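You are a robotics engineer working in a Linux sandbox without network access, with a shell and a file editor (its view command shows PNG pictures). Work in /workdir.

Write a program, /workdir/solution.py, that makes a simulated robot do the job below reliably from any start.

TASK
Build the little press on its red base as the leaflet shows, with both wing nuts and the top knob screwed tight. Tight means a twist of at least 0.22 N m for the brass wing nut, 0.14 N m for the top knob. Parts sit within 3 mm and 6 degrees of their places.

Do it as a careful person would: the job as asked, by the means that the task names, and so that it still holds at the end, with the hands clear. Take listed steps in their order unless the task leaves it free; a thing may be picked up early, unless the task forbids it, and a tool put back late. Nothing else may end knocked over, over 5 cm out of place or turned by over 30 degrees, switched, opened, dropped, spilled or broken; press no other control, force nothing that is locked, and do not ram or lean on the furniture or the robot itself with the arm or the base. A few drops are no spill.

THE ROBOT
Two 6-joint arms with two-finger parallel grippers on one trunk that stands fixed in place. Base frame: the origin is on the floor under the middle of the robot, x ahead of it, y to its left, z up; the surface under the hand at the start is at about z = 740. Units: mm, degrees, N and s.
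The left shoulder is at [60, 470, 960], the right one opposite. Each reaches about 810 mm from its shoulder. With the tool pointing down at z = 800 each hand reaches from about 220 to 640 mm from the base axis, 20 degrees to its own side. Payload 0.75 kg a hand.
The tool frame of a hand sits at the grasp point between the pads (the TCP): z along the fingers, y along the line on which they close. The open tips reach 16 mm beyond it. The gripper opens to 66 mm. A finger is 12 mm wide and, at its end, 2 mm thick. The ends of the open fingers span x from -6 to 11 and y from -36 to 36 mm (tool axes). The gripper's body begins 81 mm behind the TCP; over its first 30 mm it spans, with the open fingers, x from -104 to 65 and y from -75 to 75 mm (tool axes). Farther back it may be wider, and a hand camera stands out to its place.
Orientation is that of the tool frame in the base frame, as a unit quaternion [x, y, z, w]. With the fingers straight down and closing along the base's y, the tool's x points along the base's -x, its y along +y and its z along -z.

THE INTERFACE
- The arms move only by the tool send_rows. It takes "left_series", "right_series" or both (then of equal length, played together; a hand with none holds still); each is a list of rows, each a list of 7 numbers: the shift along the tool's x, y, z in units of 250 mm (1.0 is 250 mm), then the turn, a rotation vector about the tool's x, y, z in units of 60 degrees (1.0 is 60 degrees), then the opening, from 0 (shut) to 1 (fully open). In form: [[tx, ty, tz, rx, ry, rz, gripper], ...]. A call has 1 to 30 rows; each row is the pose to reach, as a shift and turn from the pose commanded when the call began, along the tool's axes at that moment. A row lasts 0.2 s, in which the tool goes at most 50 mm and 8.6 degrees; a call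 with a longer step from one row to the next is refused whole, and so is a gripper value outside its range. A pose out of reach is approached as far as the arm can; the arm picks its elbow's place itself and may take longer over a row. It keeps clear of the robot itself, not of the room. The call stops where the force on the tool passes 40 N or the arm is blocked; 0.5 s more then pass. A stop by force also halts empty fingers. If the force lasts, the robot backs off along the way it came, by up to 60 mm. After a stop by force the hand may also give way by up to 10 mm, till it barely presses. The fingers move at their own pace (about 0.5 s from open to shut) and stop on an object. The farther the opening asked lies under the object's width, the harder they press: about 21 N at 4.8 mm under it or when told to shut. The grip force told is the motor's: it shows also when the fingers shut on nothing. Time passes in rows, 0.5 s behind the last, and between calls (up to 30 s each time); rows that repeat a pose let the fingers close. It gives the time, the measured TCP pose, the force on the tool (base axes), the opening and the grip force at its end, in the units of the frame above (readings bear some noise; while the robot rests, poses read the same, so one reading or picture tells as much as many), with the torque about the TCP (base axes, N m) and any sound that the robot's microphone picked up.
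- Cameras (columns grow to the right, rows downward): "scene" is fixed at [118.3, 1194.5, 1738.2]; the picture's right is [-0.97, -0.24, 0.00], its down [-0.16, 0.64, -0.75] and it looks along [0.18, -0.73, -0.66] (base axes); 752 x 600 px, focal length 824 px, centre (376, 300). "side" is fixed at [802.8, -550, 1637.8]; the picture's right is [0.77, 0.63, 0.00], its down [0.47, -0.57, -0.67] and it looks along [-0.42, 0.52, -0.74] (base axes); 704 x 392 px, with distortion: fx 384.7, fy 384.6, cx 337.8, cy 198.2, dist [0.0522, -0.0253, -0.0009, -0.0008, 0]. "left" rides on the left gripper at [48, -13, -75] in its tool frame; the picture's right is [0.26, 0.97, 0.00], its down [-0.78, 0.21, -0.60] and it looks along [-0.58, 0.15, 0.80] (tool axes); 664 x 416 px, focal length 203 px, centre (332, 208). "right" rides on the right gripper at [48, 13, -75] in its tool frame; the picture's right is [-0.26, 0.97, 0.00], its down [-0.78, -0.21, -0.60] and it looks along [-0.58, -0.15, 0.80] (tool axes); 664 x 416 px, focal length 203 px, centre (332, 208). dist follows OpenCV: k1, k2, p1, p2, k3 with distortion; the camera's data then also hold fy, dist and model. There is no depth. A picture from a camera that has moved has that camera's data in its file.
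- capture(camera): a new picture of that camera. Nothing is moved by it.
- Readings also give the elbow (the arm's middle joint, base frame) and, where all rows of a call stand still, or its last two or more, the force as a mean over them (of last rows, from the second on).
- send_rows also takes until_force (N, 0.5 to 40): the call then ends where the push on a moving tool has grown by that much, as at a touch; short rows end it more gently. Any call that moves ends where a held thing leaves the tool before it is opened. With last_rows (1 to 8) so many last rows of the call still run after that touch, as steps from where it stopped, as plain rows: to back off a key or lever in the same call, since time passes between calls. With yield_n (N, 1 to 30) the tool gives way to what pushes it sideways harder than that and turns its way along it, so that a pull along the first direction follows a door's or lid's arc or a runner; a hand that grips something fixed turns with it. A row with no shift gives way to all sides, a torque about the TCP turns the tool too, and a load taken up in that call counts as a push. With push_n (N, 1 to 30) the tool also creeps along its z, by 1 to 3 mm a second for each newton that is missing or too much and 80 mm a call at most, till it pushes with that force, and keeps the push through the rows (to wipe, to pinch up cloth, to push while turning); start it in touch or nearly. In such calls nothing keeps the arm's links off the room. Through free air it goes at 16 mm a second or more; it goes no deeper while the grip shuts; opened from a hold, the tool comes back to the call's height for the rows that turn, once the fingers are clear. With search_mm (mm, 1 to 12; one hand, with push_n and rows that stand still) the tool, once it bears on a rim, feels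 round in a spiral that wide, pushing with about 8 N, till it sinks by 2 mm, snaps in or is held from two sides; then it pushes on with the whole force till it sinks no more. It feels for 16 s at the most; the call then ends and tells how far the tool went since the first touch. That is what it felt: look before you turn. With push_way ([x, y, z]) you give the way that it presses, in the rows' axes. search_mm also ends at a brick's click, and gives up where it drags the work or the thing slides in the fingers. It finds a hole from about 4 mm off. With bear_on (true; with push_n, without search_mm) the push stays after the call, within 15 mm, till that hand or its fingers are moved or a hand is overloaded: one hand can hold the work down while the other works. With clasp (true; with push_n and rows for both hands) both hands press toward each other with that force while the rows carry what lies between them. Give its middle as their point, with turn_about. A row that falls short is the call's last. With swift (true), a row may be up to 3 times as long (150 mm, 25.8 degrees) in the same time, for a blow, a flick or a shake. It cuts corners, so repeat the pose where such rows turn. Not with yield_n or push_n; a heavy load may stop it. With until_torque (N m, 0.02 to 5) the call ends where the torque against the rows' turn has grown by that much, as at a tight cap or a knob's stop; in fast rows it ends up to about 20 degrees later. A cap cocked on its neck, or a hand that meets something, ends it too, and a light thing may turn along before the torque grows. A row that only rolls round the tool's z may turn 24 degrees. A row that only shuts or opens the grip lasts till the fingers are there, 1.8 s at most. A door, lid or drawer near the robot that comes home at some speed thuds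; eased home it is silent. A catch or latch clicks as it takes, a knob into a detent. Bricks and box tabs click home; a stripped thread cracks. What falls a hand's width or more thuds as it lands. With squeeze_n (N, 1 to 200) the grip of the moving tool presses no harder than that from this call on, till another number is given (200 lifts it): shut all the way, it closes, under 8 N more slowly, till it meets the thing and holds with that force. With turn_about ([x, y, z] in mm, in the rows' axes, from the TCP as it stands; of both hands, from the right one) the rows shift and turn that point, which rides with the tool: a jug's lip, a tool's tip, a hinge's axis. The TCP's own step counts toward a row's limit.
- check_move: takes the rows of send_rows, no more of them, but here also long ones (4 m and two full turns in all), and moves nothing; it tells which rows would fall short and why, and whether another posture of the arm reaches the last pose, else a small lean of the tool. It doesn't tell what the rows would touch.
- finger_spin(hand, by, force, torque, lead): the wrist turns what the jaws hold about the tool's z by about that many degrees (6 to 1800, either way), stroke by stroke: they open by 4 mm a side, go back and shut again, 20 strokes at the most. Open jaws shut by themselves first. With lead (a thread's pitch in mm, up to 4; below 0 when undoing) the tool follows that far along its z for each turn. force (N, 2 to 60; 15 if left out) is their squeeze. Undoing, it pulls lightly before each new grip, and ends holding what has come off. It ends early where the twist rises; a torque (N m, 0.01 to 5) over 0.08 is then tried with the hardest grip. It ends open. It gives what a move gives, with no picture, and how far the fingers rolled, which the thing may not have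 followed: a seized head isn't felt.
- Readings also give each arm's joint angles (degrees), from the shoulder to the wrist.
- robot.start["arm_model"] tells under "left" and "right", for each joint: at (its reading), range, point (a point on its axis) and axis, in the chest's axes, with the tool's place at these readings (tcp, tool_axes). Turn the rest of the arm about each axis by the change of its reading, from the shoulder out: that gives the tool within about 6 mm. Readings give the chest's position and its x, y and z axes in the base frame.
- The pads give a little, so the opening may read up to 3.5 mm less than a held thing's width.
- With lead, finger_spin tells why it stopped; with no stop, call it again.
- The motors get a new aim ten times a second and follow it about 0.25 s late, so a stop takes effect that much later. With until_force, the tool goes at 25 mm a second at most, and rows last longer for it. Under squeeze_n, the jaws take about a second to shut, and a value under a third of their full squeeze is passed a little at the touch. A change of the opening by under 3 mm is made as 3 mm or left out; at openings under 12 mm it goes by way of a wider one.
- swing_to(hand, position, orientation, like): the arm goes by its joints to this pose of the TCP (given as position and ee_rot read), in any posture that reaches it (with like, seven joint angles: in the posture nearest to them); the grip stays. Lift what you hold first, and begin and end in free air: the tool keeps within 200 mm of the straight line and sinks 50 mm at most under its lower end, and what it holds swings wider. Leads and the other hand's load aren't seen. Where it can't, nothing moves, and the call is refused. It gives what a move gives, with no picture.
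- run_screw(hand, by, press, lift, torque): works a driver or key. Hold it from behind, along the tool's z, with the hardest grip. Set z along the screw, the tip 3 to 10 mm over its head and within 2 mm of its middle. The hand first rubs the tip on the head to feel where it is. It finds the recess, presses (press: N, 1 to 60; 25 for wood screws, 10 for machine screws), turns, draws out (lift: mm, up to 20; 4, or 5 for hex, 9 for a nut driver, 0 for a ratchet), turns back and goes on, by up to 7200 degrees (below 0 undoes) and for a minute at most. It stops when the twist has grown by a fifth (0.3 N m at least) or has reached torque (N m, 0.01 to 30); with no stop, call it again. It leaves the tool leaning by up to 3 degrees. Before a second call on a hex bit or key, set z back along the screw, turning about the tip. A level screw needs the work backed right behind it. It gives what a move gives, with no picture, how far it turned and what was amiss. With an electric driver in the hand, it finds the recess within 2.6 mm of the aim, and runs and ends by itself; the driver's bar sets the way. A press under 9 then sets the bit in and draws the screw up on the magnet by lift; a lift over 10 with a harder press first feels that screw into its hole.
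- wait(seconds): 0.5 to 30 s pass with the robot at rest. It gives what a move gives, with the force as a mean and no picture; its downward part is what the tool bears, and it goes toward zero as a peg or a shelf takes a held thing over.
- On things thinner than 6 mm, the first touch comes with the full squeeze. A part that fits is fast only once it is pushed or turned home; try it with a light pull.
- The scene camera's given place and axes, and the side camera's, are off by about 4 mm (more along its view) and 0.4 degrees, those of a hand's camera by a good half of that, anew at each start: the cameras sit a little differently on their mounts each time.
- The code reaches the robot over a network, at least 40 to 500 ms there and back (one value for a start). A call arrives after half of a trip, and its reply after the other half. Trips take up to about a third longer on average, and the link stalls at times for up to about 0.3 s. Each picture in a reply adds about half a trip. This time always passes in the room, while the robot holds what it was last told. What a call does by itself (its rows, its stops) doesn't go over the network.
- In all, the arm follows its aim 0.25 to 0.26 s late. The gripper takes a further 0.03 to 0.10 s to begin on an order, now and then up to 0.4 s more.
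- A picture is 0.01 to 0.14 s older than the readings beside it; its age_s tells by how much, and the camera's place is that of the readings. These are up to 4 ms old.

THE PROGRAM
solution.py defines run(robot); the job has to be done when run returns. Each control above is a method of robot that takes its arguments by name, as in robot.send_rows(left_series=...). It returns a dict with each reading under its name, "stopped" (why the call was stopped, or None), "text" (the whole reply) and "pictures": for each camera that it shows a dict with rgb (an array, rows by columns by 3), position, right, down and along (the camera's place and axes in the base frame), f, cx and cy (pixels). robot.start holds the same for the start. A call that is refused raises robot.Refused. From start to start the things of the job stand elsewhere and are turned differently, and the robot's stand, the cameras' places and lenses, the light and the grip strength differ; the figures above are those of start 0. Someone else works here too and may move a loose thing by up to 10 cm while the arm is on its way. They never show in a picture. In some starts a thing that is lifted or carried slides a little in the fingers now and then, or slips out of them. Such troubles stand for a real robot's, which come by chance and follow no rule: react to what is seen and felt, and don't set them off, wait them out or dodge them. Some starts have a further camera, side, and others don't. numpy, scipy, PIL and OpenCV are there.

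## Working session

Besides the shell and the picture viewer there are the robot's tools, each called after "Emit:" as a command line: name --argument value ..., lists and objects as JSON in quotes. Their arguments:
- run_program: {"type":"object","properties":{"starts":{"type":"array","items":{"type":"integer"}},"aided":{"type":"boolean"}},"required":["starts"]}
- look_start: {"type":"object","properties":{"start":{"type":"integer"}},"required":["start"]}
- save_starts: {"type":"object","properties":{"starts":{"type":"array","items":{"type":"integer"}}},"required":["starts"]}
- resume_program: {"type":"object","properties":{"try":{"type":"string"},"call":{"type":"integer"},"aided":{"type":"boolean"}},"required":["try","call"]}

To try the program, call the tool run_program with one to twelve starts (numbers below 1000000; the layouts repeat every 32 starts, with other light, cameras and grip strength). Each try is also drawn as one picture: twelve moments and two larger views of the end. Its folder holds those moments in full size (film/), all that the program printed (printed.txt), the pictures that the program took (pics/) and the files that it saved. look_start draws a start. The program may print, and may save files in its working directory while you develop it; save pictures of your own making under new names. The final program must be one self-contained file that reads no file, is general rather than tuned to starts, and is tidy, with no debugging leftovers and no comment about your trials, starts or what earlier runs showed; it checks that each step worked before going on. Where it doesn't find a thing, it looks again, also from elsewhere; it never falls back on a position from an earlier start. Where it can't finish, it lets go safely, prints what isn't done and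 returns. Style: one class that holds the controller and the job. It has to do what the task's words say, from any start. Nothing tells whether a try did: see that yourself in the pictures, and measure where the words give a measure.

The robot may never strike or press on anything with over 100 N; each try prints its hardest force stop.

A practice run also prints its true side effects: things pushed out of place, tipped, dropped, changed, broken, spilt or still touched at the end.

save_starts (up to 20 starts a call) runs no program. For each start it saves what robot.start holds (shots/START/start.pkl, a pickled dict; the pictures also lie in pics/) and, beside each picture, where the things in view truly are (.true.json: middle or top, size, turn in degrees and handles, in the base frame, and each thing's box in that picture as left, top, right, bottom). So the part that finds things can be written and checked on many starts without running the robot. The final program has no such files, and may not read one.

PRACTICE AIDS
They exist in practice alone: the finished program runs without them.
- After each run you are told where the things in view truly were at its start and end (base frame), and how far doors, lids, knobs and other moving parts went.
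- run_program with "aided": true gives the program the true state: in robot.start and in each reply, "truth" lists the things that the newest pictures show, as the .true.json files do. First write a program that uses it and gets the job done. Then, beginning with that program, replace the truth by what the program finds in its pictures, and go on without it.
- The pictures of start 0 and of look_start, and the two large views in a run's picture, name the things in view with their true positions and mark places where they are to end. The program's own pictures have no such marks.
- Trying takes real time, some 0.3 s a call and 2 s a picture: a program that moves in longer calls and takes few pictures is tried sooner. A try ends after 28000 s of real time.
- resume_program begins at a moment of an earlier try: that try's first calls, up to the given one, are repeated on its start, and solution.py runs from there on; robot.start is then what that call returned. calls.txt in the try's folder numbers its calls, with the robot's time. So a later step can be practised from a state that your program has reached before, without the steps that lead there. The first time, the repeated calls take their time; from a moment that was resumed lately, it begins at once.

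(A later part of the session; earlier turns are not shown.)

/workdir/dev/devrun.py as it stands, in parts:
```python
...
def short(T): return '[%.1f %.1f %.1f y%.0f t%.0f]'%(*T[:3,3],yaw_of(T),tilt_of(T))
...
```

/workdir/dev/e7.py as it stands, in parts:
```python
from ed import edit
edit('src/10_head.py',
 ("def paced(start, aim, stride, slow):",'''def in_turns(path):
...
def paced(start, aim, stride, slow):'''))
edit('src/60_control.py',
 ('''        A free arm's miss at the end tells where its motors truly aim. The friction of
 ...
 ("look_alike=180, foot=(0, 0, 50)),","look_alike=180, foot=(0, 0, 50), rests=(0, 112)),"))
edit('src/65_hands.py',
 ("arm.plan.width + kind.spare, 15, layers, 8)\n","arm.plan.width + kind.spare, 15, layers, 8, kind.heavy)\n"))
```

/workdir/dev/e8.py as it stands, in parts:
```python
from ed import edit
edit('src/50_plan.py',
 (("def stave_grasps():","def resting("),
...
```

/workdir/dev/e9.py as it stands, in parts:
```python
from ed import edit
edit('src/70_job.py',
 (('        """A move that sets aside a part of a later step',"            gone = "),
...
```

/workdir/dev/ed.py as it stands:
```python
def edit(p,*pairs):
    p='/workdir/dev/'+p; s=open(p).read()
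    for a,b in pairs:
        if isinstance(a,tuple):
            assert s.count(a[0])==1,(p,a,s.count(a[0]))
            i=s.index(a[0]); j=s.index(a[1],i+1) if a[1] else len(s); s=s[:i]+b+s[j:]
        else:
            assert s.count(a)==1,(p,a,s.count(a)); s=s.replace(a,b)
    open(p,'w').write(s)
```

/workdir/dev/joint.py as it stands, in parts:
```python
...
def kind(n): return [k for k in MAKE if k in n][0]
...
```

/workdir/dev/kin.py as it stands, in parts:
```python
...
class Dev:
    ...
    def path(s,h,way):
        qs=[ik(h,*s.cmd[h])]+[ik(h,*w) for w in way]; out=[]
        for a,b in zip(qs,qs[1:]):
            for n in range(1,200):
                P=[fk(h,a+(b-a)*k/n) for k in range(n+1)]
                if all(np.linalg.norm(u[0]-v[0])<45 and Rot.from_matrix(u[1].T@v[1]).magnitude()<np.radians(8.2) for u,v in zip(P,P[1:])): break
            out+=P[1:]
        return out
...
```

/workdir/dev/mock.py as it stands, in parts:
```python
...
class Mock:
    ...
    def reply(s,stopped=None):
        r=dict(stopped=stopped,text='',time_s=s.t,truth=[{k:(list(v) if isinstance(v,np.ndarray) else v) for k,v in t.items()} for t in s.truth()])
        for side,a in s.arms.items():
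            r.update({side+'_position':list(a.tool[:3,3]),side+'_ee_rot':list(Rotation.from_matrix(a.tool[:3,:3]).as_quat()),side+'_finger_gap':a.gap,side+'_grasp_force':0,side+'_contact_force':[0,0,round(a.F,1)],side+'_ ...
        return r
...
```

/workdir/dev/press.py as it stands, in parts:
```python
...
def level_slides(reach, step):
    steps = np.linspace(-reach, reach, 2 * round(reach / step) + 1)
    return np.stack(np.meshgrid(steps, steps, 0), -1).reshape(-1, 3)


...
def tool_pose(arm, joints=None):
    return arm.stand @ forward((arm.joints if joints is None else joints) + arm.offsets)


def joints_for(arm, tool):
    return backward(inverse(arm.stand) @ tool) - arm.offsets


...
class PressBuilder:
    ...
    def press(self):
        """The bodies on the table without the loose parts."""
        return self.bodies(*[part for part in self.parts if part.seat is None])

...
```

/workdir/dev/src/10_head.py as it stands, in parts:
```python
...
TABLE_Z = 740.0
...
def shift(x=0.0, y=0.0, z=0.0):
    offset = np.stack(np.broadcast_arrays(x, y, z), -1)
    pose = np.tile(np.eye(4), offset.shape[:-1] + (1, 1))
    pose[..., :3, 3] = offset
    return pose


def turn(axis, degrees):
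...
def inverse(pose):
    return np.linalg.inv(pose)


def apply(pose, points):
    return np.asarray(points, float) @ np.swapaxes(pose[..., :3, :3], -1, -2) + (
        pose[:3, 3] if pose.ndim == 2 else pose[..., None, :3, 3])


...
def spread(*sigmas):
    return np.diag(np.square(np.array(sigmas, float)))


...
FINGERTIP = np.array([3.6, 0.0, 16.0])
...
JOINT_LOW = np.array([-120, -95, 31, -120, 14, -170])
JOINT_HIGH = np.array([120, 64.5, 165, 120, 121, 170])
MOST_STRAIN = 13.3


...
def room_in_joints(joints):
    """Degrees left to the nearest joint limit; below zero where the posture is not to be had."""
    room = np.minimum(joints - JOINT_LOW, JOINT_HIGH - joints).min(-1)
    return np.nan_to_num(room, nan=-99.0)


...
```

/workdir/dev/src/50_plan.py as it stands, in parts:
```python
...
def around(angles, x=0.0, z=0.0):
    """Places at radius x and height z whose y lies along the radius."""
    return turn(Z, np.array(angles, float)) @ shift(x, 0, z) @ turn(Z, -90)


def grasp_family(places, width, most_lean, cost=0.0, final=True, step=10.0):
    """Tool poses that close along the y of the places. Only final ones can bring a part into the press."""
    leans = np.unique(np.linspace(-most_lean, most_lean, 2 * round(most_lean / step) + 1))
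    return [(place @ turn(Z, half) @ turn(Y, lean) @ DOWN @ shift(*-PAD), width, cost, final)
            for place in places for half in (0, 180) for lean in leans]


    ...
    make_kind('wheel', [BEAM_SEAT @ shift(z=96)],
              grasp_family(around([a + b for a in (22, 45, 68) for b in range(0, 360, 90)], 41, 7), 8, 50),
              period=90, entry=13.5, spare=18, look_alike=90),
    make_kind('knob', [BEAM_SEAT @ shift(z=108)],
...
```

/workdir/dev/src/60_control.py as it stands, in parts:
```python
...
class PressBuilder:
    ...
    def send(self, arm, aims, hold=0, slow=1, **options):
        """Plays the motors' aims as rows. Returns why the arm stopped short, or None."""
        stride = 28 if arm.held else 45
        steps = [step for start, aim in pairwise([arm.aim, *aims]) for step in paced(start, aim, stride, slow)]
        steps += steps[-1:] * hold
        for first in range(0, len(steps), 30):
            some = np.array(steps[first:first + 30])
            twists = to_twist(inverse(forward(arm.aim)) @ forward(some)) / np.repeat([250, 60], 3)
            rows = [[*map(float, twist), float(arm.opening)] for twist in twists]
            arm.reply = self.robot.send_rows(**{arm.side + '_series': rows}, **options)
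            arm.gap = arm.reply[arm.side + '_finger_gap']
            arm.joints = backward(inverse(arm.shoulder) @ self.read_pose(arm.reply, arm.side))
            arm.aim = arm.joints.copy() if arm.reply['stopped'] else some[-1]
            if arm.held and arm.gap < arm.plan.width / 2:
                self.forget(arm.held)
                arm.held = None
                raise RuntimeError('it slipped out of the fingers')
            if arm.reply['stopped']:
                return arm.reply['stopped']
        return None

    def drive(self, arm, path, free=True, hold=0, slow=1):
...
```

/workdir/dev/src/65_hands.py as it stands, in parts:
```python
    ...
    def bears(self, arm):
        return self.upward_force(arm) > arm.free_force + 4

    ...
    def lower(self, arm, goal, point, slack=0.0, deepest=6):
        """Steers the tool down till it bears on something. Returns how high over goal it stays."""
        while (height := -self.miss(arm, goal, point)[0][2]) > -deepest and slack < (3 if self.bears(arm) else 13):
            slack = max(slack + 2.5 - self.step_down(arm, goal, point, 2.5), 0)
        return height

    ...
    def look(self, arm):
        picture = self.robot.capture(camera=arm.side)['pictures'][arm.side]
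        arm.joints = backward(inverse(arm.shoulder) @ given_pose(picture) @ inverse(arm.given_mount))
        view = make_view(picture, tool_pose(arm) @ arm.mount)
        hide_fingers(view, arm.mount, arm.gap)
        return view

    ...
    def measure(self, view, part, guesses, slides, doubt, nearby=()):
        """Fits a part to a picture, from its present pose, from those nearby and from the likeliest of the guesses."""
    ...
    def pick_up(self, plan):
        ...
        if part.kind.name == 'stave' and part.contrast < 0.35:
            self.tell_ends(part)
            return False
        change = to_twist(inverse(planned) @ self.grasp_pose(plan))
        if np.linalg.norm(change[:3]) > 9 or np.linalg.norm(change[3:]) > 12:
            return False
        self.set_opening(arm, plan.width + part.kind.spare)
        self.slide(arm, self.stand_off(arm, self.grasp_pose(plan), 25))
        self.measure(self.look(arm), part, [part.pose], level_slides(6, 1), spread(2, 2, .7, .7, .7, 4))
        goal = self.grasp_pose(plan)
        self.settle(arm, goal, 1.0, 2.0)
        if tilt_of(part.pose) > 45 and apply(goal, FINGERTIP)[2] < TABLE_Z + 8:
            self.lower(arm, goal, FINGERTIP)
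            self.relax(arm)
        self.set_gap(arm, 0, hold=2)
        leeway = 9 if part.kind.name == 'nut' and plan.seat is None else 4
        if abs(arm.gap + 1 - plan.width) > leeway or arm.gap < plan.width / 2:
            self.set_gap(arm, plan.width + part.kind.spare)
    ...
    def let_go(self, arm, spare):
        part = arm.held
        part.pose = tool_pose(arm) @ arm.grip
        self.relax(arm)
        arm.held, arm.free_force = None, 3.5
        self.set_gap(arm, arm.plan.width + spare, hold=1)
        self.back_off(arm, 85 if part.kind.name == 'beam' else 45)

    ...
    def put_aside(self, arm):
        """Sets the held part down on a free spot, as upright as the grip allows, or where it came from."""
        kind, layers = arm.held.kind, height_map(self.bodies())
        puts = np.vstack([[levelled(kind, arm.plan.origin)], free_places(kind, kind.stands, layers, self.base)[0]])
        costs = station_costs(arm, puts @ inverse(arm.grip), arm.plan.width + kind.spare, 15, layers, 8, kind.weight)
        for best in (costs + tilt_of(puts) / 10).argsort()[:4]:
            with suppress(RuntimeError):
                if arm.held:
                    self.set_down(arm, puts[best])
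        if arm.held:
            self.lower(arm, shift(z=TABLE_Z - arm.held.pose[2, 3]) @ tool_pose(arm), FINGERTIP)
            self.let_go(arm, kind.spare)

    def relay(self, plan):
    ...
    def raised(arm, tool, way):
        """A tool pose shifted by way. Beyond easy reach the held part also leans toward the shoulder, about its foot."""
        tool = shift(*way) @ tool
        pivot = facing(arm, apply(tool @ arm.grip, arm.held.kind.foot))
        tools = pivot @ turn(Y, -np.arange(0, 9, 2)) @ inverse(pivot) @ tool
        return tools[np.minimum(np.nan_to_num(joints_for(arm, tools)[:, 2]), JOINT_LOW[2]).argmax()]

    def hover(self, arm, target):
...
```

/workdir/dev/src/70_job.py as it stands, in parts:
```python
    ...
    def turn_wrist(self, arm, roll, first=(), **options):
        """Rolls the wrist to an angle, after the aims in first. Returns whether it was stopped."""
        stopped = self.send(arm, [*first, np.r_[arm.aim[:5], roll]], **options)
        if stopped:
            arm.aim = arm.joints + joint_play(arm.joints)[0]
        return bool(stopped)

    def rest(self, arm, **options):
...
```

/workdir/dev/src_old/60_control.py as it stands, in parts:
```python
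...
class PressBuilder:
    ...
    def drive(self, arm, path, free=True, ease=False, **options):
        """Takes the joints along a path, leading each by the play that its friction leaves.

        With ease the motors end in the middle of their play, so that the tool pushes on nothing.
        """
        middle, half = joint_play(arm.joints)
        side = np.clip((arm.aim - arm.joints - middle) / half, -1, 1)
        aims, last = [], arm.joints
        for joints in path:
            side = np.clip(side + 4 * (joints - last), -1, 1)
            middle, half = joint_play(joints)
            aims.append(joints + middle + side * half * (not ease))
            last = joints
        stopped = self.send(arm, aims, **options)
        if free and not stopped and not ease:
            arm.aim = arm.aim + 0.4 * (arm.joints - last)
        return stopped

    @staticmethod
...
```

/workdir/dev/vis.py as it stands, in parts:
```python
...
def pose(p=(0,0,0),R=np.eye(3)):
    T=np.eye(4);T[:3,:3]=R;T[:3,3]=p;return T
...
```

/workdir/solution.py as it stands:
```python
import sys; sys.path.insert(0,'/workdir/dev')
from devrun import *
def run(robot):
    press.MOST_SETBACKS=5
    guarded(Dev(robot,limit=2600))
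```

View /workdir/view/a.png

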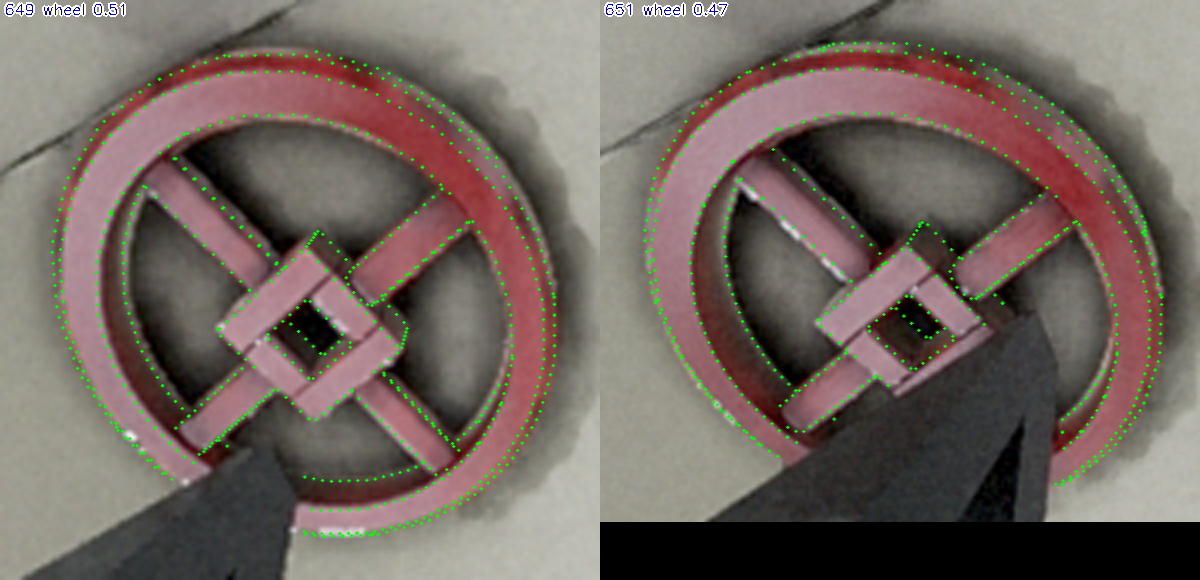

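```bash
cd /workdir/dev && cat > e81.py <<'E'
from ed import edit
edit('src/10_head.py',
("JOINT_HIGH = np.array([120, 64.5, 165, 120, 121, 170])\n",
 "JOINT_HIGH = np.array([120, 64.5, 165, 120, 121, 170])\nJOINT_ENDS = np.array([[-173, -102, 4, -173, -103, -173.5], [173, 71, 176, 173, 124.5, 173.5]])\n"),
('''    """Degrees left to the nearest joint limit; below zero where the posture is not to be had."""
    room = np.minimum(joints - JOINT_LOW, JOINT_HIGH - joints).min(-1)
    return np.nan_to_num(room, nan=-99.0)
''','''    """Degrees left of the range in which the joints work well; far below zero where a posture is not to be had."""
    room = np.minimum(joints - JOINT_LOW, JOINT_HIGH - joints).min(-1)
    return np.where(((JOINT_ENDS[0] < joints) & (joints < JOINT_ENDS[1])).all(-1), room, -99.0)
'''))
edit('src/60_control.py',
('''Returns why the arm stopped short, or None."""
        stride = 28 if arm.held else 45
''','''Returns whether the arm stopped short."""
        stride, aims = 28 if arm.held else 45, np.clip(aims, *JOINT_ENDS)
'''),
('''            arm.aim = arm.joints.copy() if arm.reply['stopped'] else some[-1]
''','''            stopped = bool(arm.reply['stopped']) or any('out of reach' in name for name in arm.reply)
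            arm.aim = arm.joints.copy() if stopped else some[-1]
'''),
('''            if arm.reply['stopped']:
                return arm.reply['stopped']
        return None
''','''            if stopped:
                return True
        return False
'''))
edit('src/70_job.py',("        return bool(stopped)\n","        return stopped\n"))
edit('src/65_hands.py',
('''        self.measure(self.look(arm), part, [part.pose], level_slides(6, 1), spread(2, 2, .7, .7, .7, 4))
''','''        fit = self.measure(self.look(arm), part, [part.pose], level_slides(6, 1), spread(2, 2, .7, .7, .7, 4))
        if fit.quality < 0.2:
            raise RuntimeError('it is not where it was')
'''),
('''            self.lower(arm, shift(z=TABLE_Z - arm.held.pose[2, 3]) @ tool_pose(arm), FINGERTIP)
            self.let_go(arm, kind.spare)
''','''            height = apply(tool_pose(arm) @ arm.grip, kind.points)[:, 2].min() - TABLE_Z
            if self.lower(arm, shift(z=-height) @ tool_pose(arm), FINGERTIP) > 10 and not self.bears(arm):
                raise RuntimeError('it cannot be set down')
            self.let_go(arm, kind.spare)
'''),
('''Beyond easy reach the held part also leans toward the shoulder, about its foot."""''',
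 '''Where elbow or wrist need it, the held part also leans about its foot."""'''),
('''        tools = pivot @ turn(Y, -np.arange(0, 9, 2)) @ inverse(pivot) @ tool
        return tools[np.minimum(np.nan_to_num(joints_for(arm, tools)[:, 2]), JOINT_LOW[2]).argmax()]
''','''        tools = pivot @ turn(Y, [0, -2, 2, -4, 4, -6, 6, -8, 8]) @ inverse(pivot) @ tool
        joints = np.nan_to_num(joints_for(arm, tools))
        return tools[(np.minimum(joints[:, 2], JOINT_LOW[2]) - np.maximum(joints[:, 4], JOINT_HIGH[4])).argmax()]
'''))
edit('src/50_plan.py',
('''              grasp_family(around([a + b for a in (22, 45, 68) for b in range(0, 360, 90)], 41, 7), 8, 50),
''','''              grasp_family(around(range(45, 360, 90), 41, 7), 8, 50)
              + grasp_family(around([a + b for a in (23, 67) for b in range(0, 360, 90)], 41, 7), 8, 50, 1.5),
'''))
E
python e81.py && ./build.sh && grep -n "self.send(" src/*.py | cut -c1-150 && (time python mock.py 3 2>&1 | tail -8)
```

```text
src/60_control.py:133:        if self.send(arm, aims, hold, slow):
src/60_control.py:144:            if not self.send(arm, [arm.joints + joint_play(arm.joints)[0]], **options):
src/60_control.py:155:        self.send(arm, [arm.aim], **options)
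src/65_hands.py:74:        if self.send(arm, self.nudged(arm, ways, twists, point)):
src/70_job.py:21:        stopped = self.send(arm, [*first, np.r_[arm.aim[:5], roll]], **options)
nut: it binds before its seat
The press is built.
real	2m53.633s
user	2m49.880s
sys	0m1.344s
```

```bash
cd /workdir/dev && python - <<'E'
from ed import edit
edit('src/60_control.py',
('''        stride, aims = 28 if arm.held else 45, np.clip(aims, *JOINT_ENDS)
''','''        stride = 28 if arm.held else 45
        aims = np.clip(np.reshape(aims, (-1, 6)), *JOINT_ENDS)
'''))
E
./build.sh; grep -n -i "torque\|turned" mock.py | cut -c1-220; cat build.sh; python -c "
import ast,sys
s=open('/workdir/dev/press.py').read(); ast.parse(s); print(len(s.splitlines()), max(map(len,s.splitlines())))
import re; print([l for l in s.splitlines() if re.search(r'open\(|pickle|truth|imread|import os|import sys',l)])
print([n.name for n in ast.walk(ast.parse(s)) if isinstance(n,ast.ClassDef)])"
```

```text
10:        s.parts=[SimpleNamespace(kind=KINDS[NAMES[t['name']]],pose=true_pose(t),turned=0,seat=None) for t in truth(i) if NAMES.get(t['name']) in KINDS]
25:            r.update({side+'_position':list(a.tool[:3,3]),side+'_ee_rot':list(Rotation.from_matrix(a.tool[:3,:3]).as_quat()),side+'_finger_gap':a.gap,side+'_grasp_force':0,side+'_contact_force':[0,0,round(a.F,1)],side
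49:            if (np.hypot(*(S-p.pose)[:2,3])<(4 if p.pose[2,3]>S[2,3]+p.kind.drop+p.kind.entry-3 else 12) and p.pose[2,3]>S[2,3]-15) or p.seat==k: return S[2,3]+(p.kind.drop-min(p.turned/360*p.kind.pitch,p.kind.drop) i
51:    def send_rows(s,left_series=None,right_series=None,until_torque=None,squeeze_n=None,**k):
71:                    p.turned+=a.j[5]-r0; full=p.kind.drop/p.kind.pitch*360; a.T=.05+max(p.turned-full,0)*.01
80:            if until_torque and a.T>T0+until_torque: a.cmd=a.tool; return s.reply('torque')
#!/bin/bash
cat /workdir/dev/src/*.py > /workdir/dev/press.py
2079 126
[]
['PressBuilder']
```

```bash
cd /workdir && cp solution.py dev/stub.py && cp dev/press.py solution.py && cp dev/press.py dev/v1_press.py && python -c "import sys; sys.path.insert(0,'/workdir'); import solution; print('ok')"
```

```text
ok
```

Emit:
run_program --starts '[20,21,22,23,24,25,26,27,28,29]'

```text
start 20: the program ran to its end; ended at 4766 s after 1919 calls; force stops 0; side effects: none; picture: runs/033_start20/film.png
truly, at the start (base frame, mm): drain plate middle [439.0, 325.0, 753.0], turned 16.0 degrees; stave panel middle [516.0, 45.0, 780.0], turned -82.0 degrees; stave panel middle [399.0, 186.0, 780.0], turned 148.0 degrees; stave panel middle [713.0, 192.0, 780.0], turned -36.0 degrees; stave panel middle [337.0, -243.0, 780.0], turned -134.0 degrees; stave panel middle [509.0, 182.0, 780.0], turned 35.0 degrees; press hoop middle [356.0, -433.0, 748.0], turned -98.0 degrees; press beam middle [556.0, -318.0, 797.0], turned 129.0 degrees; hand wheel middle [538.0, -539.0, 746.0], turned 135.0 degrees; brass wing nut middle [315.0, -155.0, 749.0], turned -114.0 degrees; brass wing nut middle [358.0, 10.0, 749.0], turned -176.0 degrees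; top knob middle [344.0, -562.0, 751.0], turned 28.0 degrees
truly, at the end (base frame, mm): drain plate middle [460.0, -100.0, 767.0], turned -57.0 degrees; stave panel middle [508.0, -100.0, 794.0], turned 2.0 degrees; stave panel middle [475.0, -55.0, 794.0], turned 72.0 degrees; stave panel middle [422.0, -72.0, 794.0], turned 143.0 degrees; stave panel middle [476.0, -145.0, 794.0], turned -71.0 degrees; stave panel middle [421.0, -128.0, 794.0], turned -144.0 degrees; press hoop middle [460.0, -100.0, 820.0], turned -55.0 degrees; press beam middle [460.0, -100.0, 871.0], turned -90.0 degrees; hand wheel middle [538.0, -539.0, 746.0], turned 135.0 degrees; brass wing nut middle [315.0, -155.0, 749.0], turned -114.0 degrees; brass wing nut middle [358.0, 10.0, 749.0], turned -176.0 degrees; top knob middle [344.0, -562.0, 751.0], turned 28.0 degrees
beam: it slipped out of the fingers
beam: it is nowhere to be seen
beam: it is nowhere to be seen
beam: it is nowhere to be seen
beam: it is nowhere to be seen
beam: it is nowhere to be seen
beam: it is nowhere to be seen
beam: it is nowhere to be seen
beam: it is nowhere to be seen
beam: it is nowhere to be seen
beam: it is nowhere to be seen
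beam: it is nowhere to be seen
beam: it is nowhere to be seen
beam: it is nowhere to be seen
beam: it is nowhere to be seen
beam: it is nowhere to be seen
beam: it is nowhere to be seen
beam: it is nowhere to be seen
beam: it is nowhere to be seen
beam: it is nowhere to be seen
beam: it is nowhere to be seen
beam: it is nowhere to be seen
beam: it is nowhere to be seen
beam: it is nowhere to be seen
beam: it is nowhere to be seen
Not done: beam, nut, wheel, knob

start 21: the program ran to its end; ended at 1445 s after 897 calls; force stops 1, the hardest at 40 N; side effects: none; picture: runs/033_start21/film.png
truly, at the start (base frame, mm): drain plate middle [527.0, 289.0, 753.0], turned 12.0 degrees; stave panel middle [397.0, 418.0, 780.0], turned -16.0 degrees; stave panel middle [480.0, 200.0, 780.0], turned 64.0 degrees; stave panel middle [388.0, 277.0, 780.0], turned 155.0 degrees; stave panel middle [319.0, 119.0, 780.0], turned 176.0 degrees; stave panel middle [573.0, 56.0, 780.0], turned 102.0 degrees; press hoop middle [374.0, -208.0, 748.0], turned -21.0 degrees; press beam middle [545.0, -397.0, 797.0], turned -175.0 degrees; hand wheel middle [552.0, -141.0, 746.0], turned -167.0 degrees; brass wing nut middle [345.0, 196.0, 749.0], turned 5.0 degrees; brass wing nut middle [347.0, -392.0, 749.0], turned -8.0 degrees; top knob middle [340.0, -328.0, 751.0], turned 140.0 degrees
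truly, at the end (base frame, mm): drain plate middle [410.0, 0.0, 767.0], turned -33.0 degrees; stave panel middle [426.0, 46.0, 794.0], turned 72.0 degrees; stave panel middle [458.0, -1.0, 794.0], turned 0.0 degrees; stave panel middle [372.0, 29.0, 794.0], turned 144.0 degrees; stave panel middle [426.0, -46.0, 794.0], turned -71.0 degrees; stave panel middle [372.0, -29.0, 794.0], turned -144.0 degrees; press hoop middle [410.0, 0.0, 820.0], turned -18.0 degrees; press beam middle [411.0, 0.0, 871.0], turned -90.0 degrees; hand wheel middle [410.0, -1.0, 916.0], turned 179.0 degrees; brass wing nut middle [410.0, 88.0, 897.0], turned -142.0 degrees; brass wing nut middle [410.0, -88.0, 897.0], turned 131.0 degrees; top knob middle [411.0, 0.0, 933.0], turned 138.0 degrees
The press is built.

start 22: the program ran to its end; ended at 1479 s after 920 calls; force stops 0; side effects: none; picture: runs/033_start22/film.png
truly, at the start (base frame, mm): drain plate middle [553.0, 270.0, 753.0], turned -172.0 degrees; stave panel middle [388.0, 148.0, 780.0], turned -20.0 degrees; stave panel middle [692.0, 350.0, 780.0], turned -88.0 degrees; stave panel middle [330.0, 388.0, 780.0], turned -159.0 degrees; stave panel middle [471.0, -54.0, 780.0], turned 115.0 degrees; stave panel middle [451.0, 506.0, 780.0], turned -90.0 degrees; press hoop middle [402.0, -380.0, 748.0], turned -15.0 degrees; press beam middle [635.0, 43.0, 797.0], turned 101.0 degrees; hand wheel middle [323.0, 25.0, 746.0], turned -164.0 degrees; brass wing nut middle [410.0, -108.0, 749.0], turned 89.0 degrees; brass wing nut middle [719.0, -213.0, 749.0], turned -62.0 degrees; top knob middle [584.0, -171.0, 751.0], turned -111.0 degrees
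truly, at the end (base frame, mm): drain plate middle [460.0, 100.0, 767.0], turned 158.0 degrees; stave panel middle [474.0, 54.0, 794.0], turned -73.0 degrees; stave panel middle [475.0, 145.0, 794.0], turned 73.0 degrees; stave panel middle [422.0, 128.0, 794.0], turned 144.0 degrees; stave panel middle [421.0, 71.0, 794.0], turned -144.0 degrees; stave panel middle [508.0, 99.0, 794.0], turned 0.0 degrees; press hoop middle [460.0, 100.0, 820.0], turned 105.0 degrees; press beam middle [459.0, 99.0, 871.0], turned -90.0 degrees; hand wheel middle [460.0, 99.0, 916.0], turned 180.0 degrees; brass wing nut middle [460.0, 12.0, 897.0], turned -149.0 degrees; brass wing nut middle [460.0, 188.0, 897.0], turned 47.0 degrees; top knob middle [459.0, 99.0, 933.0], turned -64.0 degrees
stave: it does not sit right
hoop: it is not where it was
The press is built.

start 23: the program ran to its end; ended at 1612 s after 1017 calls; force stops 0; side effects: none; picture: runs/033_start23/film.png
truly, at the start (base frame, mm): drain plate middle [476.0, 316.0, 753.0], turned 91.0 degrees; stave panel middle [383.0, 18.0, 780.0], turned -75.0 degrees; stave panel middle [409.0, 148.0, 780.0], turned 11.0 degrees; stave panel middle [558.0, 173.0, 780.0], turned 140.0 degrees; stave panel middle [666.0, -110.0, 780.0], turned -46.0 degrees; stave panel middle [657.0, -32.0, 780.0], turned -33.0 degrees; press hoop middle [438.0, -376.0, 748.0], turned -103.0 degrees; press beam middle [687.0, -503.0, 797.0], turned -81.0 degrees; hand wheel middle [584.0, -285.0, 746.0], turned -90.0 degrees; brass wing nut middle [436.0, -231.0, 749.0], turned 163.0 degrees; brass wing nut middle [387.0, -85.0, 749.0], turned -133.0 degrees; top knob middle [557.0, -570.0, 751.0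], turned -75.0 degrees
truly, at the end (base frame, mm): drain plate middle [511.0, -100.0, 770.0], turned 6.0 degrees; stave panel middle [559.0, -100.0, 794.0], turned 1.0 degrees; stave panel middle [526.0, -54.0, 794.0], turned 71.0 degrees; stave panel middle [471.0, -71.0, 794.0], turned 144.0 degrees; stave panel middle [472.0, -129.0, 794.0], turned -144.0 degrees; stave panel middle [526.0, -145.0, 794.0], turned -73.0 degrees; press hoop middle [511.0, -100.0, 820.0], turned -64.0 degrees; press beam middle [511.0, -100.0, 871.0], turned 90.0 degrees; hand wheel middle [511.0, -100.0, 916.0], turned -91.0 degrees; brass wing nut middle [510.0, -188.0, 897.0], turned 114.0 degrees; brass wing nut middle [510.0, -12.0, 897.0], turned 131.0 degrees; top knob middle [511.0, -100.0, 933.0], turned 3.0 degrees
nut: it is not where it was
nut: the grip missed
wheel: it slipped out of the fingers
The press is built.

start 24: the program ran to its end; ended at 1357 s after 834 calls; force stops 0; side effects: none; picture: runs/033_start24/film.png
truly, at the start (base frame, mm): drain plate middle [303.0, 68.0, 753.0], turned -126.0 degrees; stave panel middle [534.0, 100.0, 780.0], turned -160.0 degrees; stave panel middle [347.0, 215.0, 780.0], turned 125.0 degrees; stave panel middle [423.0, 337.0, 780.0], turned 38.0 degrees; stave panel middle [504.0, 466.0, 780.0], turned 9.0 degrees; stave panel middle [544.0, 179.0, 780.0], turned 166.0 degrees; press hoop middle [558.0, -400.0, 748.0], turned -5.0 degrees; press beam middle [442.0, -218.0, 797.0], turned -173.0 degrees; hand wheel middle [267.0, -341.0, 746.0], turned 2.0 degrees; brass wing nut middle [339.0, -126.0, 749.0], turned 97.0 degrees; brass wing nut middle [263.0, -140.0, 749.0], turned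 142.0 degrees; top knob middle [425.0, -316.0, 751.0], turned 175.0 degrees
truly, at the end (base frame, mm): drain plate middle [410.0, 0.0, 767.0], turned -130.0 degrees; stave panel middle [425.0, -46.0, 794.0], turned -71.0 degrees; stave panel middle [372.0, 29.0, 794.0], turned 143.0 degrees; stave panel middle [458.0, 0.0, 794.0], turned 0.0 degrees; stave panel middle [426.0, 45.0, 794.0], turned 71.0 degrees; stave panel middle [371.0, -28.0, 794.0], turned -145.0 degrees; press hoop middle [410.0, -1.0, 820.0], turned 81.0 degrees; press beam middle [410.0, -1.0, 871.0], turned -90.0 degrees; hand wheel middle [411.0, -1.0, 916.0], turned -90.0 degrees; brass wing nut middle [410.0, -88.0, 897.0], turned -51.0 degrees; brass wing nut middle [410.0, 88.0, 897.0], turned -149.0 degrees; top knob middle [410.0, -1.0, 933.0], turned -163.0 degrees
nut: it slipped out of the fingers
The press is built.

start 25: the program ran to its end; ended at 1436 s after 908 calls; force stops 0; side effects: none; picture: runs/033_start25/film.png
truly, at the start (base frame, mm): drain plate middle [489.0, 261.0, 753.0], turned -2.0 degrees; stave panel middle [597.0, 433.0, 780.0], turned -118.0 degrees; stave panel middle [336.0, 345.0, 780.0], turned -47.0 degrees; stave panel middle [622.0, 303.0, 780.0], turned 74.0 degrees; stave panel middle [684.0, 221.0, 780.0], turned -5.0 degrees; stave panel middle [352.0, 116.0, 780.0], turned -71.0 degrees; press hoop middle [363.0, -64.0, 748.0], turned -59.0 degrees; press beam middle [551.0, -291.0, 797.0], turned 78.0 degrees; hand wheel middle [397.0, -403.0, 746.0], turned 20.0 degrees; brass wing nut middle [568.0, 49.0, 749.0], turned -78.0 degrees; brass wing nut middle [662.0, 108.0, 749.0], turned -71.0 degrees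; top knob middle [499.0, -77.0, 751.0], turned 93.0 degrees
truly, at the end (base frame, mm): drain plate middle [461.0, 50.0, 767.0], turned -17.0 degrees; stave panel middle [476.0, 5.0, 794.0], turned -72.0 degrees; stave panel middle [508.0, 49.0, 794.0], turned 0.0 degrees; stave panel middle [476.0, 95.0, 794.0], turned 72.0 degrees; stave panel middle [421.0, 21.0, 794.0], turned -144.0 degrees; stave panel middle [422.0, 78.0, 794.0], turned 144.0 degrees; press hoop middle [460.0, 50.0, 820.0], turned -1.0 degrees; press beam middle [461.0, 49.0, 871.0], turned 90.0 degrees; hand wheel middle [461.0, 49.0, 916.0], turned -1.0 degrees; brass wing nut middle [460.0, -38.0, 897.0], turned 35.0 degrees; brass wing nut middle [460.0, 138.0, 897.0], turned -140.0 degrees; top knob middle [461.0, 49.0, 933.0], turned 72.0 degrees
The press is built.

start 26: the program ran to its end; ended at 2027 s after 1069 calls; force stops 0; side effects: none; picture: runs/033_start26/film.png
truly, at the start (base frame, mm): drain plate middle [453.0, 337.0, 753.0], turned -41.0 degrees; stave panel middle [257.0, 348.0, 780.0], turned -39.0 degrees; stave panel middle [340.0, 302.0, 780.0], turned -54.0 degrees; stave panel middle [464.0, 430.0, 780.0], turned -76.0 degrees; stave panel middle [348.0, 584.0, 780.0], turned -50.0 degrees; stave panel middle [349.0, 508.0, 780.0], turned 141.0 degrees; press hoop middle [314.0, -225.0, 748.0], turned 130.0 degrees; press beam middle [551.0, 22.0, 797.0], turned -117.0 degrees; hand wheel middle [587.0, -231.0, 746.0], turned 104.0 degrees; brass wing nut middle [347.0, 230.0, 749.0], turned 69.0 degrees; brass wing nut middle [265.0, 86.0, 749.0], turned -128.0 degrees; top knob middle [485.0, -217.0, 751.0], turned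 -5.0 degrees
truly, at the end (base frame, mm): stave panel middle [458.0, 100.0, 794.0], turned 0.0 degrees; stave panel middle [425.0, 55.0, 794.0], turned -72.0 degrees; stave panel middle [424.0, 146.0, 794.0], turned 72.0 degrees; stave panel middle [371.0, 72.0, 794.0], turned -144.0 degrees; stave panel middle [372.0, 129.0, 794.0], turned 144.0 degrees; press hoop middle [410.0, 100.0, 820.0], turned -132.0 degrees; press beam middle [411.0, 101.0, 871.0], turned -90.0 degrees; hand wheel middle [587.0, -231.0, 746.0], turned 104.0 degrees; brass wing nut middle [410.0, 12.0, 897.0], turned -39.0 degrees; brass wing nut middle [303.0, 145.0, 751.0], turned 120.0 degrees; top knob middle [485.0, -217.0, 751.0], turned -5.0 degrees
beam: it is not where it was
nut: the grip missed
nut: no grasp can be found for it
nut: no grasp can be found for it
nut: no grasp can be found for it
nut: no grasp can be found for it
nut: no grasp can be found for it
nut: no grasp can be found for it
nut: no grasp can be found for it
nut: no grasp can be found for it
nut: no grasp can be found for it
nut: no grasp can be found for it
nut: no grasp can be found for it
nut: no grasp can be found for it
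nut: no grasp can be found for it
nut: no grasp can be found for it
nut: no grasp can be found for it
nut: no grasp can be found for it
nut: no grasp can be found for it
nut: no grasp can be found for it
nut: no grasp can be found for it
nut: no grasp can be found for it
nut: no grasp can be found for it
nut: no grasp can be found for it
nut: no grasp can be found for it
Not done: nut, wheel, knob

start 27: the program ran to its end; ended at 1384 s after 816 calls; force stops 0; side effects: none; picture: runs/033_start27/film.png
truly, at the start (base frame, mm): drain plate middle [565.0, 5.0, 753.0], turned 165.0 degrees; stave panel middle [540.0, 112.0, 780.0], turned -128.0 degrees; stave panel middle [401.0, 281.0, 780.0], turned 47.0 degrees; stave panel middle [310.0, 213.0, 780.0], turned -135.0 degrees; stave panel middle [281.0, 31.0, 780.0], turned -134.0 degrees; stave panel middle [421.0, 174.0, 780.0], turned 71.0 degrees; press hoop middle [303.0, -277.0, 748.0], turned -35.0 degrees; press beam middle [571.0, -315.0, 797.0], turned -91.0 degrees; hand wheel middle [512.0, -570.0, 746.0], turned 108.0 degrees; brass wing nut middle [448.0, -247.0, 749.0], turned 147.0 degrees; brass wing nut middle [369.0, 90.0, 749.0], turned -143.0 degrees; top knob middle [448.0, -337.0, 751.0], turned 163.0 degrees
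truly, at the end (base frame, mm): drain plate middle [410.0, -49.0, 767.0], turned 118.0 degrees; stave panel middle [371.0, -79.0, 794.0], turned -143.0 degrees; stave panel middle [458.0, -50.0, 794.0], turned 1.0 degrees; stave panel middle [372.0, -22.0, 794.0], turned 144.0 degrees; stave panel middle [424.0, -96.0, 794.0], turned -72.0 degrees; stave panel middle [425.0, -5.0, 794.0], turned 72.0 degrees; press hoop middle [410.0, -51.0, 820.0], turned -31.0 degrees; press beam middle [410.0, -50.0, 871.0], turned -90.0 degrees; hand wheel middle [410.0, -51.0, 916.0], turned -90.0 degrees; brass wing nut middle [410.0, -138.0, 897.0], turned 127.0 degrees; brass wing nut middle [410.0, 38.0, 897.0], turned 36.0 degrees; top knob middle [410.0, -50.0, 933.0], turned -151.0 degrees
nut: out of reach
The press is built.

start 28: the program ran to its end; ended at 1273 s after 837 calls; force stops 0; side effects: none; picture: runs/033_start28/film.png
truly, at the start (base frame, mm): drain plate middle [534.0, 414.0, 753.0], turned 20.0 degrees; stave panel middle [290.0, 144.0, 780.0], turned 151.0 degrees; stave panel middle [470.0, 312.0, 780.0], turned 1.0 degrees; stave panel middle [587.0, 78.0, 780.0], turned -5.0 degrees; stave panel middle [329.0, 300.0, 780.0], turned -35.0 degrees; stave panel middle [257.0, 272.0, 780.0], turned 147.0 degrees; press hoop middle [405.0, -328.0, 748.0], turned 90.0 degrees; press beam middle [561.0, -111.0, 797.0], turned 71.0 degrees; hand wheel middle [585.0, -319.0, 746.0], turned -4.0 degrees; brass wing nut middle [286.0, -12.0, 749.0], turned -74.0 degrees; brass wing nut middle [518.0, 94.0, 749.0], turned 76.0 degrees; top knob middle [368.0, -188.0, 751.0], turned -34.0 degrees
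truly, at the end (base frame, mm): stave panel middle [425.0, 95.0, 794.0], turned 72.0 degrees; stave panel middle [426.0, 4.0, 794.0], turned -71.0 degrees; stave panel middle [372.0, 22.0, 794.0], turned -144.0 degrees; stave panel middle [372.0, 78.0, 794.0], turned 143.0 degrees; stave panel middle [458.0, 49.0, 794.0], turned 0.0 degrees; press hoop middle [410.0, 49.0, 820.0], turned -167.0 degrees; press beam middle [410.0, 49.0, 871.0], turned 90.0 degrees; hand wheel middle [410.0, 50.0, 916.0], turned 0.0 degrees; brass wing nut middle [410.0, -38.0, 897.0], turned -34.0 degrees; brass wing nut middle [410.0, 138.0, 897.0], turned 39.0 degrees; top knob middle [410.0, 49.0, 933.0], turned -27.0 degrees
nut: the grip missed
The press is built.

start 29: the program ran to its end; ended at 1264 s after 841 calls; force stops 0; side effects: none; picture: runs/033_start29/film.png
truly, at the start (base frame, mm): drain plate middle [578.0, 135.0, 753.0], turned -179.0 degrees; stave panel middle [318.0, 295.0, 780.0], turned -29.0 degrees; stave panel middle [268.0, 413.0, 780.0], turned -88.0 degrees; stave panel middle [392.0, 181.0, 780.0], turned 133.0 degrees; stave panel middle [571.0, 441.0, 780.0], turned -70.0 degrees; stave panel middle [501.0, 285.0, 780.0], turned 124.0 degrees; press hoop middle [347.0, -366.0, 748.0], turned 0.0 degrees; press beam middle [581.0, -64.0, 797.0], turned 68.0 degrees; hand wheel middle [338.0, -205.0, 746.0], turned 92.0 degrees; brass wing nut middle [484.0, 176.0, 749.0], turned -147.0 degrees; brass wing nut middle [650.0, -356.0, 749.0], turned 41.0 degrees; top knob middle [262.0, -96.0, 751.0], turned 21.0 degrees
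truly, at the end (base frame, mm): drain plate middle [410.0, 51.0, 767.0], turned -117.0 degrees; stave panel middle [426.0, 5.0, 794.0], turned -72.0 degrees; stave panel middle [458.0, 49.0, 794.0], turned -1.0 degrees; stave panel middle [372.0, 22.0, 794.0], turned -144.0 degrees; stave panel middle [425.0, 95.0, 794.0], turned 72.0 degrees; stave panel middle [371.0, 79.0, 794.0], turned 144.0 degrees; press hoop middle [410.0, 50.0, 820.0], turned -39.0 degrees; press beam middle [411.0, 49.0, 871.0], turned 90.0 degrees; hand wheel middle [411.0, 50.0, 916.0], turned 0.0 degrees; brass wing nut middle [410.0, -38.0, 897.0], turned 12.0 degrees; brass wing nut middle [410.0, 138.0, 897.0], turned -141.0 degrees; top knob middle [411.0, 49.0, 933.0], turned 132.0 degrees
The press is built.
```

```bash
cd /workdir; ls runs/033_start20 runs/033_start20/pics | head -24; ls runs/033_start20/pics | wc -l; cat runs/033_start20/printed.txt | head -5; df -h /workdir | tail -1
```

```text
runs/033_start20:
calls.txt
film
film.png
pics
printed.txt
solution.py

runs/033_start20/pics:
000_left.json
000_left.png
000_right.json
000_right.png
000_scene.json
000_scene.png
000_side.json
000_side.png
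004_scene.json
004_scene.png
005_side.json
005_side.png
008_left.json
008_left.png
011_left.json
1708
beam: it slipped out of the fingers
beam: it is nowhere to be seen
beam: it is nowhere to be seen
beam: it is nowhere to be seen
beam: it is nowhere to be seen
/dev/vda        252G   11G   71G  14% /
```

View /workdir/runs/033_start26/film.png

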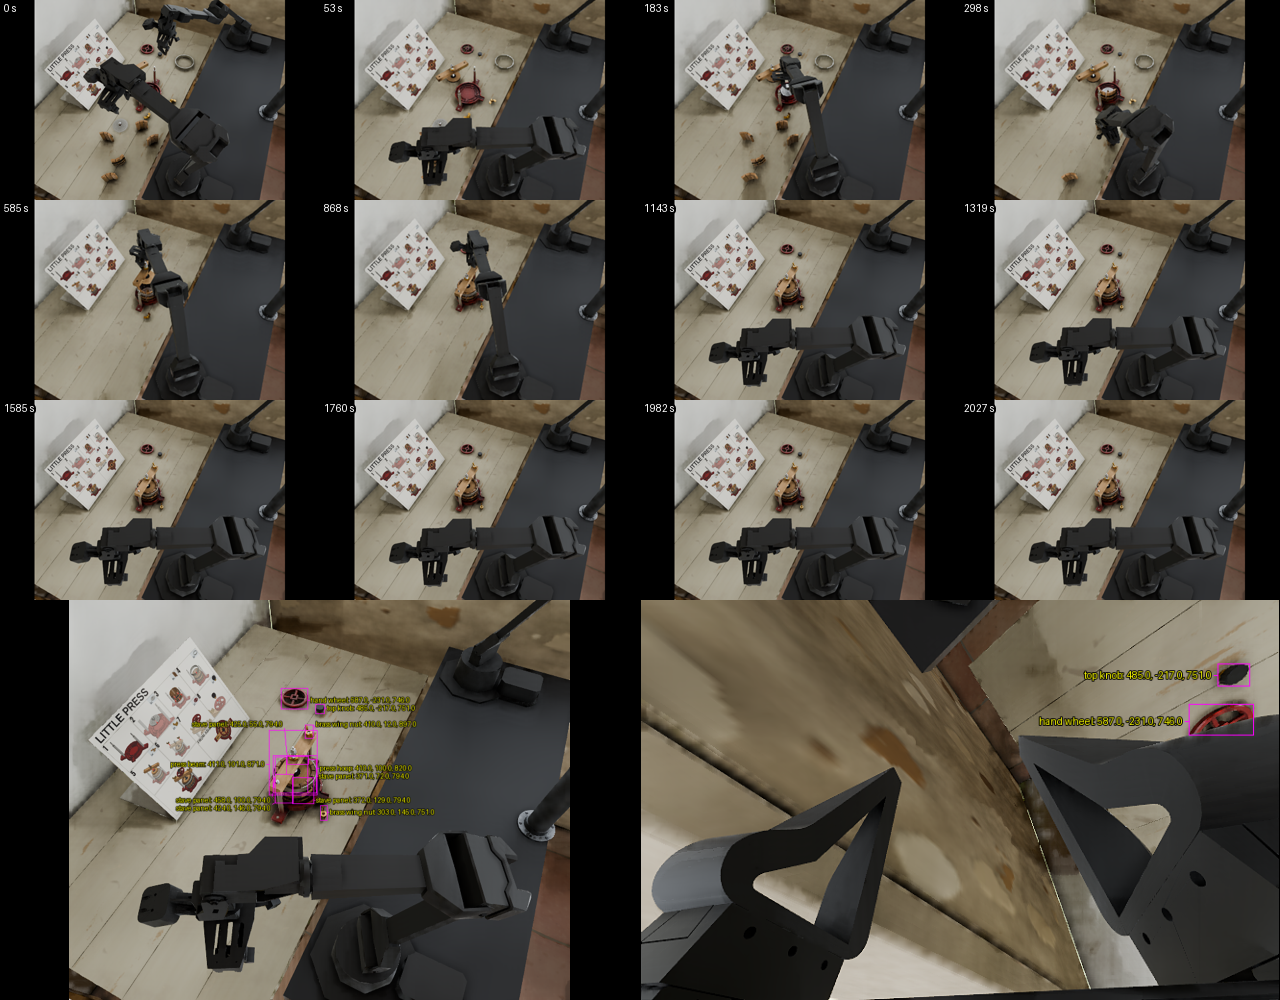

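```bash
cd /workdir && cat dev/t17.py | head -40; cat runs/033_start26/pics/$(ls runs/033_start26/pics | grep left.json | sed -n 30p) | head -c 600; echo; awk '$2>1000 && $2<1200 && /capture/ {printf "%s@%s ", $1,$2}' runs/033_start26/calls.txt
```

```text
import os
os.environ['OMP_NUM_THREADS']='1'; os.environ['OPENBLAS_NUM_THREADS']='1'
from dbg import *
import sys
cv2.setNumThreads(1)
B=pickle.load(open('/workdir/dev/bases.pkl','rb')); L=pickle.load(open('/workdir/dev/leaflets.pkl','rb'))
def world(i):
    d=PressBuilder.__new__(PressBuilder)
    def arm(side,s):
        sh=shift(60,470*s,960); m=np.array([s,1,1,s,1,s]); return SimpleNamespace(side=side,shoulder=sh,stand=sh,offsets=np.zeros(6),held=None,gap=66.,opening=1.,mirror=m,joints=PARKED*m)
    d.arms=[arm('left',1),arm('right',-1)]; d.base=shift(*B[i][:2,3],TABLE_Z); d.leaflet=L[i] if i!=14 else d.base@shift(260)
    d.parts=[SimpleNamespace(kind=KINDS[NAMES[t['name']]],pose=true_pose(t),seat=None,done=False) for t in truth(i) if NAMES.get(t['name']) in KINDS]
    for p in d.parts: p.pose=spot_of(p.kind,p.pose)@nearest_rest(p.kind,p.pose)
    d.shunned={name:np.zeros((2,len(k.grasps))) for name,k in KINDS.items()}; d.fine=[]
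    return d
def play(d,stop=None):
    out=[]
    for _ in range(30):
        if not d.undone(): break
        kind=d.undone()[0]
        if kind.name==stop: break
        if not d.loose(kind): out.append(kind.name+' unseen'); d.parts+=[SimpleNamespace(kind=kind,pose=d.base@kind.seats[k],seat=k,done=True) for k in d.open_seats(kind)]; continue
        try: p=d.plan_ahead(kind) or d.plan_fitting(kind)
        except RuntimeError as e: out.append('%s FAIL %s'%(kind.name,[q.pose[:2,3].round() for q in d.loose(kind)])); break
        lean=lambda T:round(180-tilt_of(T@p.grasp)); n=p.part.kind.name
        out.append('%s%s%s %s %.1f(%d,%d)'%(n,'' if p.seat is not None else '~','*' if p.width>50 or (n in('beam','nut') and p.width<16) else '',p.arm.side[0],p.cost,lean(p.part.pose),lean(p.target)))
        p.part.pose=p.rest
        if p.seat is not None:
            p.part.pose=shift(z=-kind.drop)@p.rest; p.part.seat=p.seat; p.part.done=True
            if kind.pitch:
                try: r=d.driver_pose(p.part,p.part.pose[:3,3]+(0,0,15),56 if n=='nut' else 40); out[-1]+='D%s%d'%(r[1].side[0],r[0])
                except RuntimeError: out[-1]+='DFAIL'
    return out
if __name__=='__main__':
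    for i in map(int,sys.argv[1:]):
        d=world(i); t0=time.time(); out=play(d); print(i,d.base[:2,3],'%.0fs'%(time.time()-t0),'; '.join(out),flush=True)
{"position": [360.4, 281.6, 1102.1], "right": [0.2707, 0.9602, 0.0683], "down": [0.8838, -0.2761, 0.3777], "along": [0.3816, -0.0418, -0.9234], "f": 203.0, "cx": 332.0, "cy": 208.0, "age_s": 0.046}
607@1004.1 611@1017.9 613@1023.3 615@1026.5 617@1029.3 620@1037.7 622@1043.1 624@1046.2 626@1049.0 628@1054.2 629@1054.5 631@1061.6 633@1067.0 635@1070.3 637@1073.1 640@1081.5 642@1086.9 644@1090.1 646@1092.9 648@1098.1 649@1098.4 651@1106.4 653@1111.9 655@1115.1 657@1117.9 660@1126.3 662@1131.7 664@1134.9 666@1137.7 668@1142.9 669@1143.2 671@1149.3 673@1154.7 675@1157.9 677@1160.7 680@1169.1 682@1174.5 684@1177.8 686@1180.6 688@1185.8 689@1186.1 691@1192.7 693@1198.1 
```

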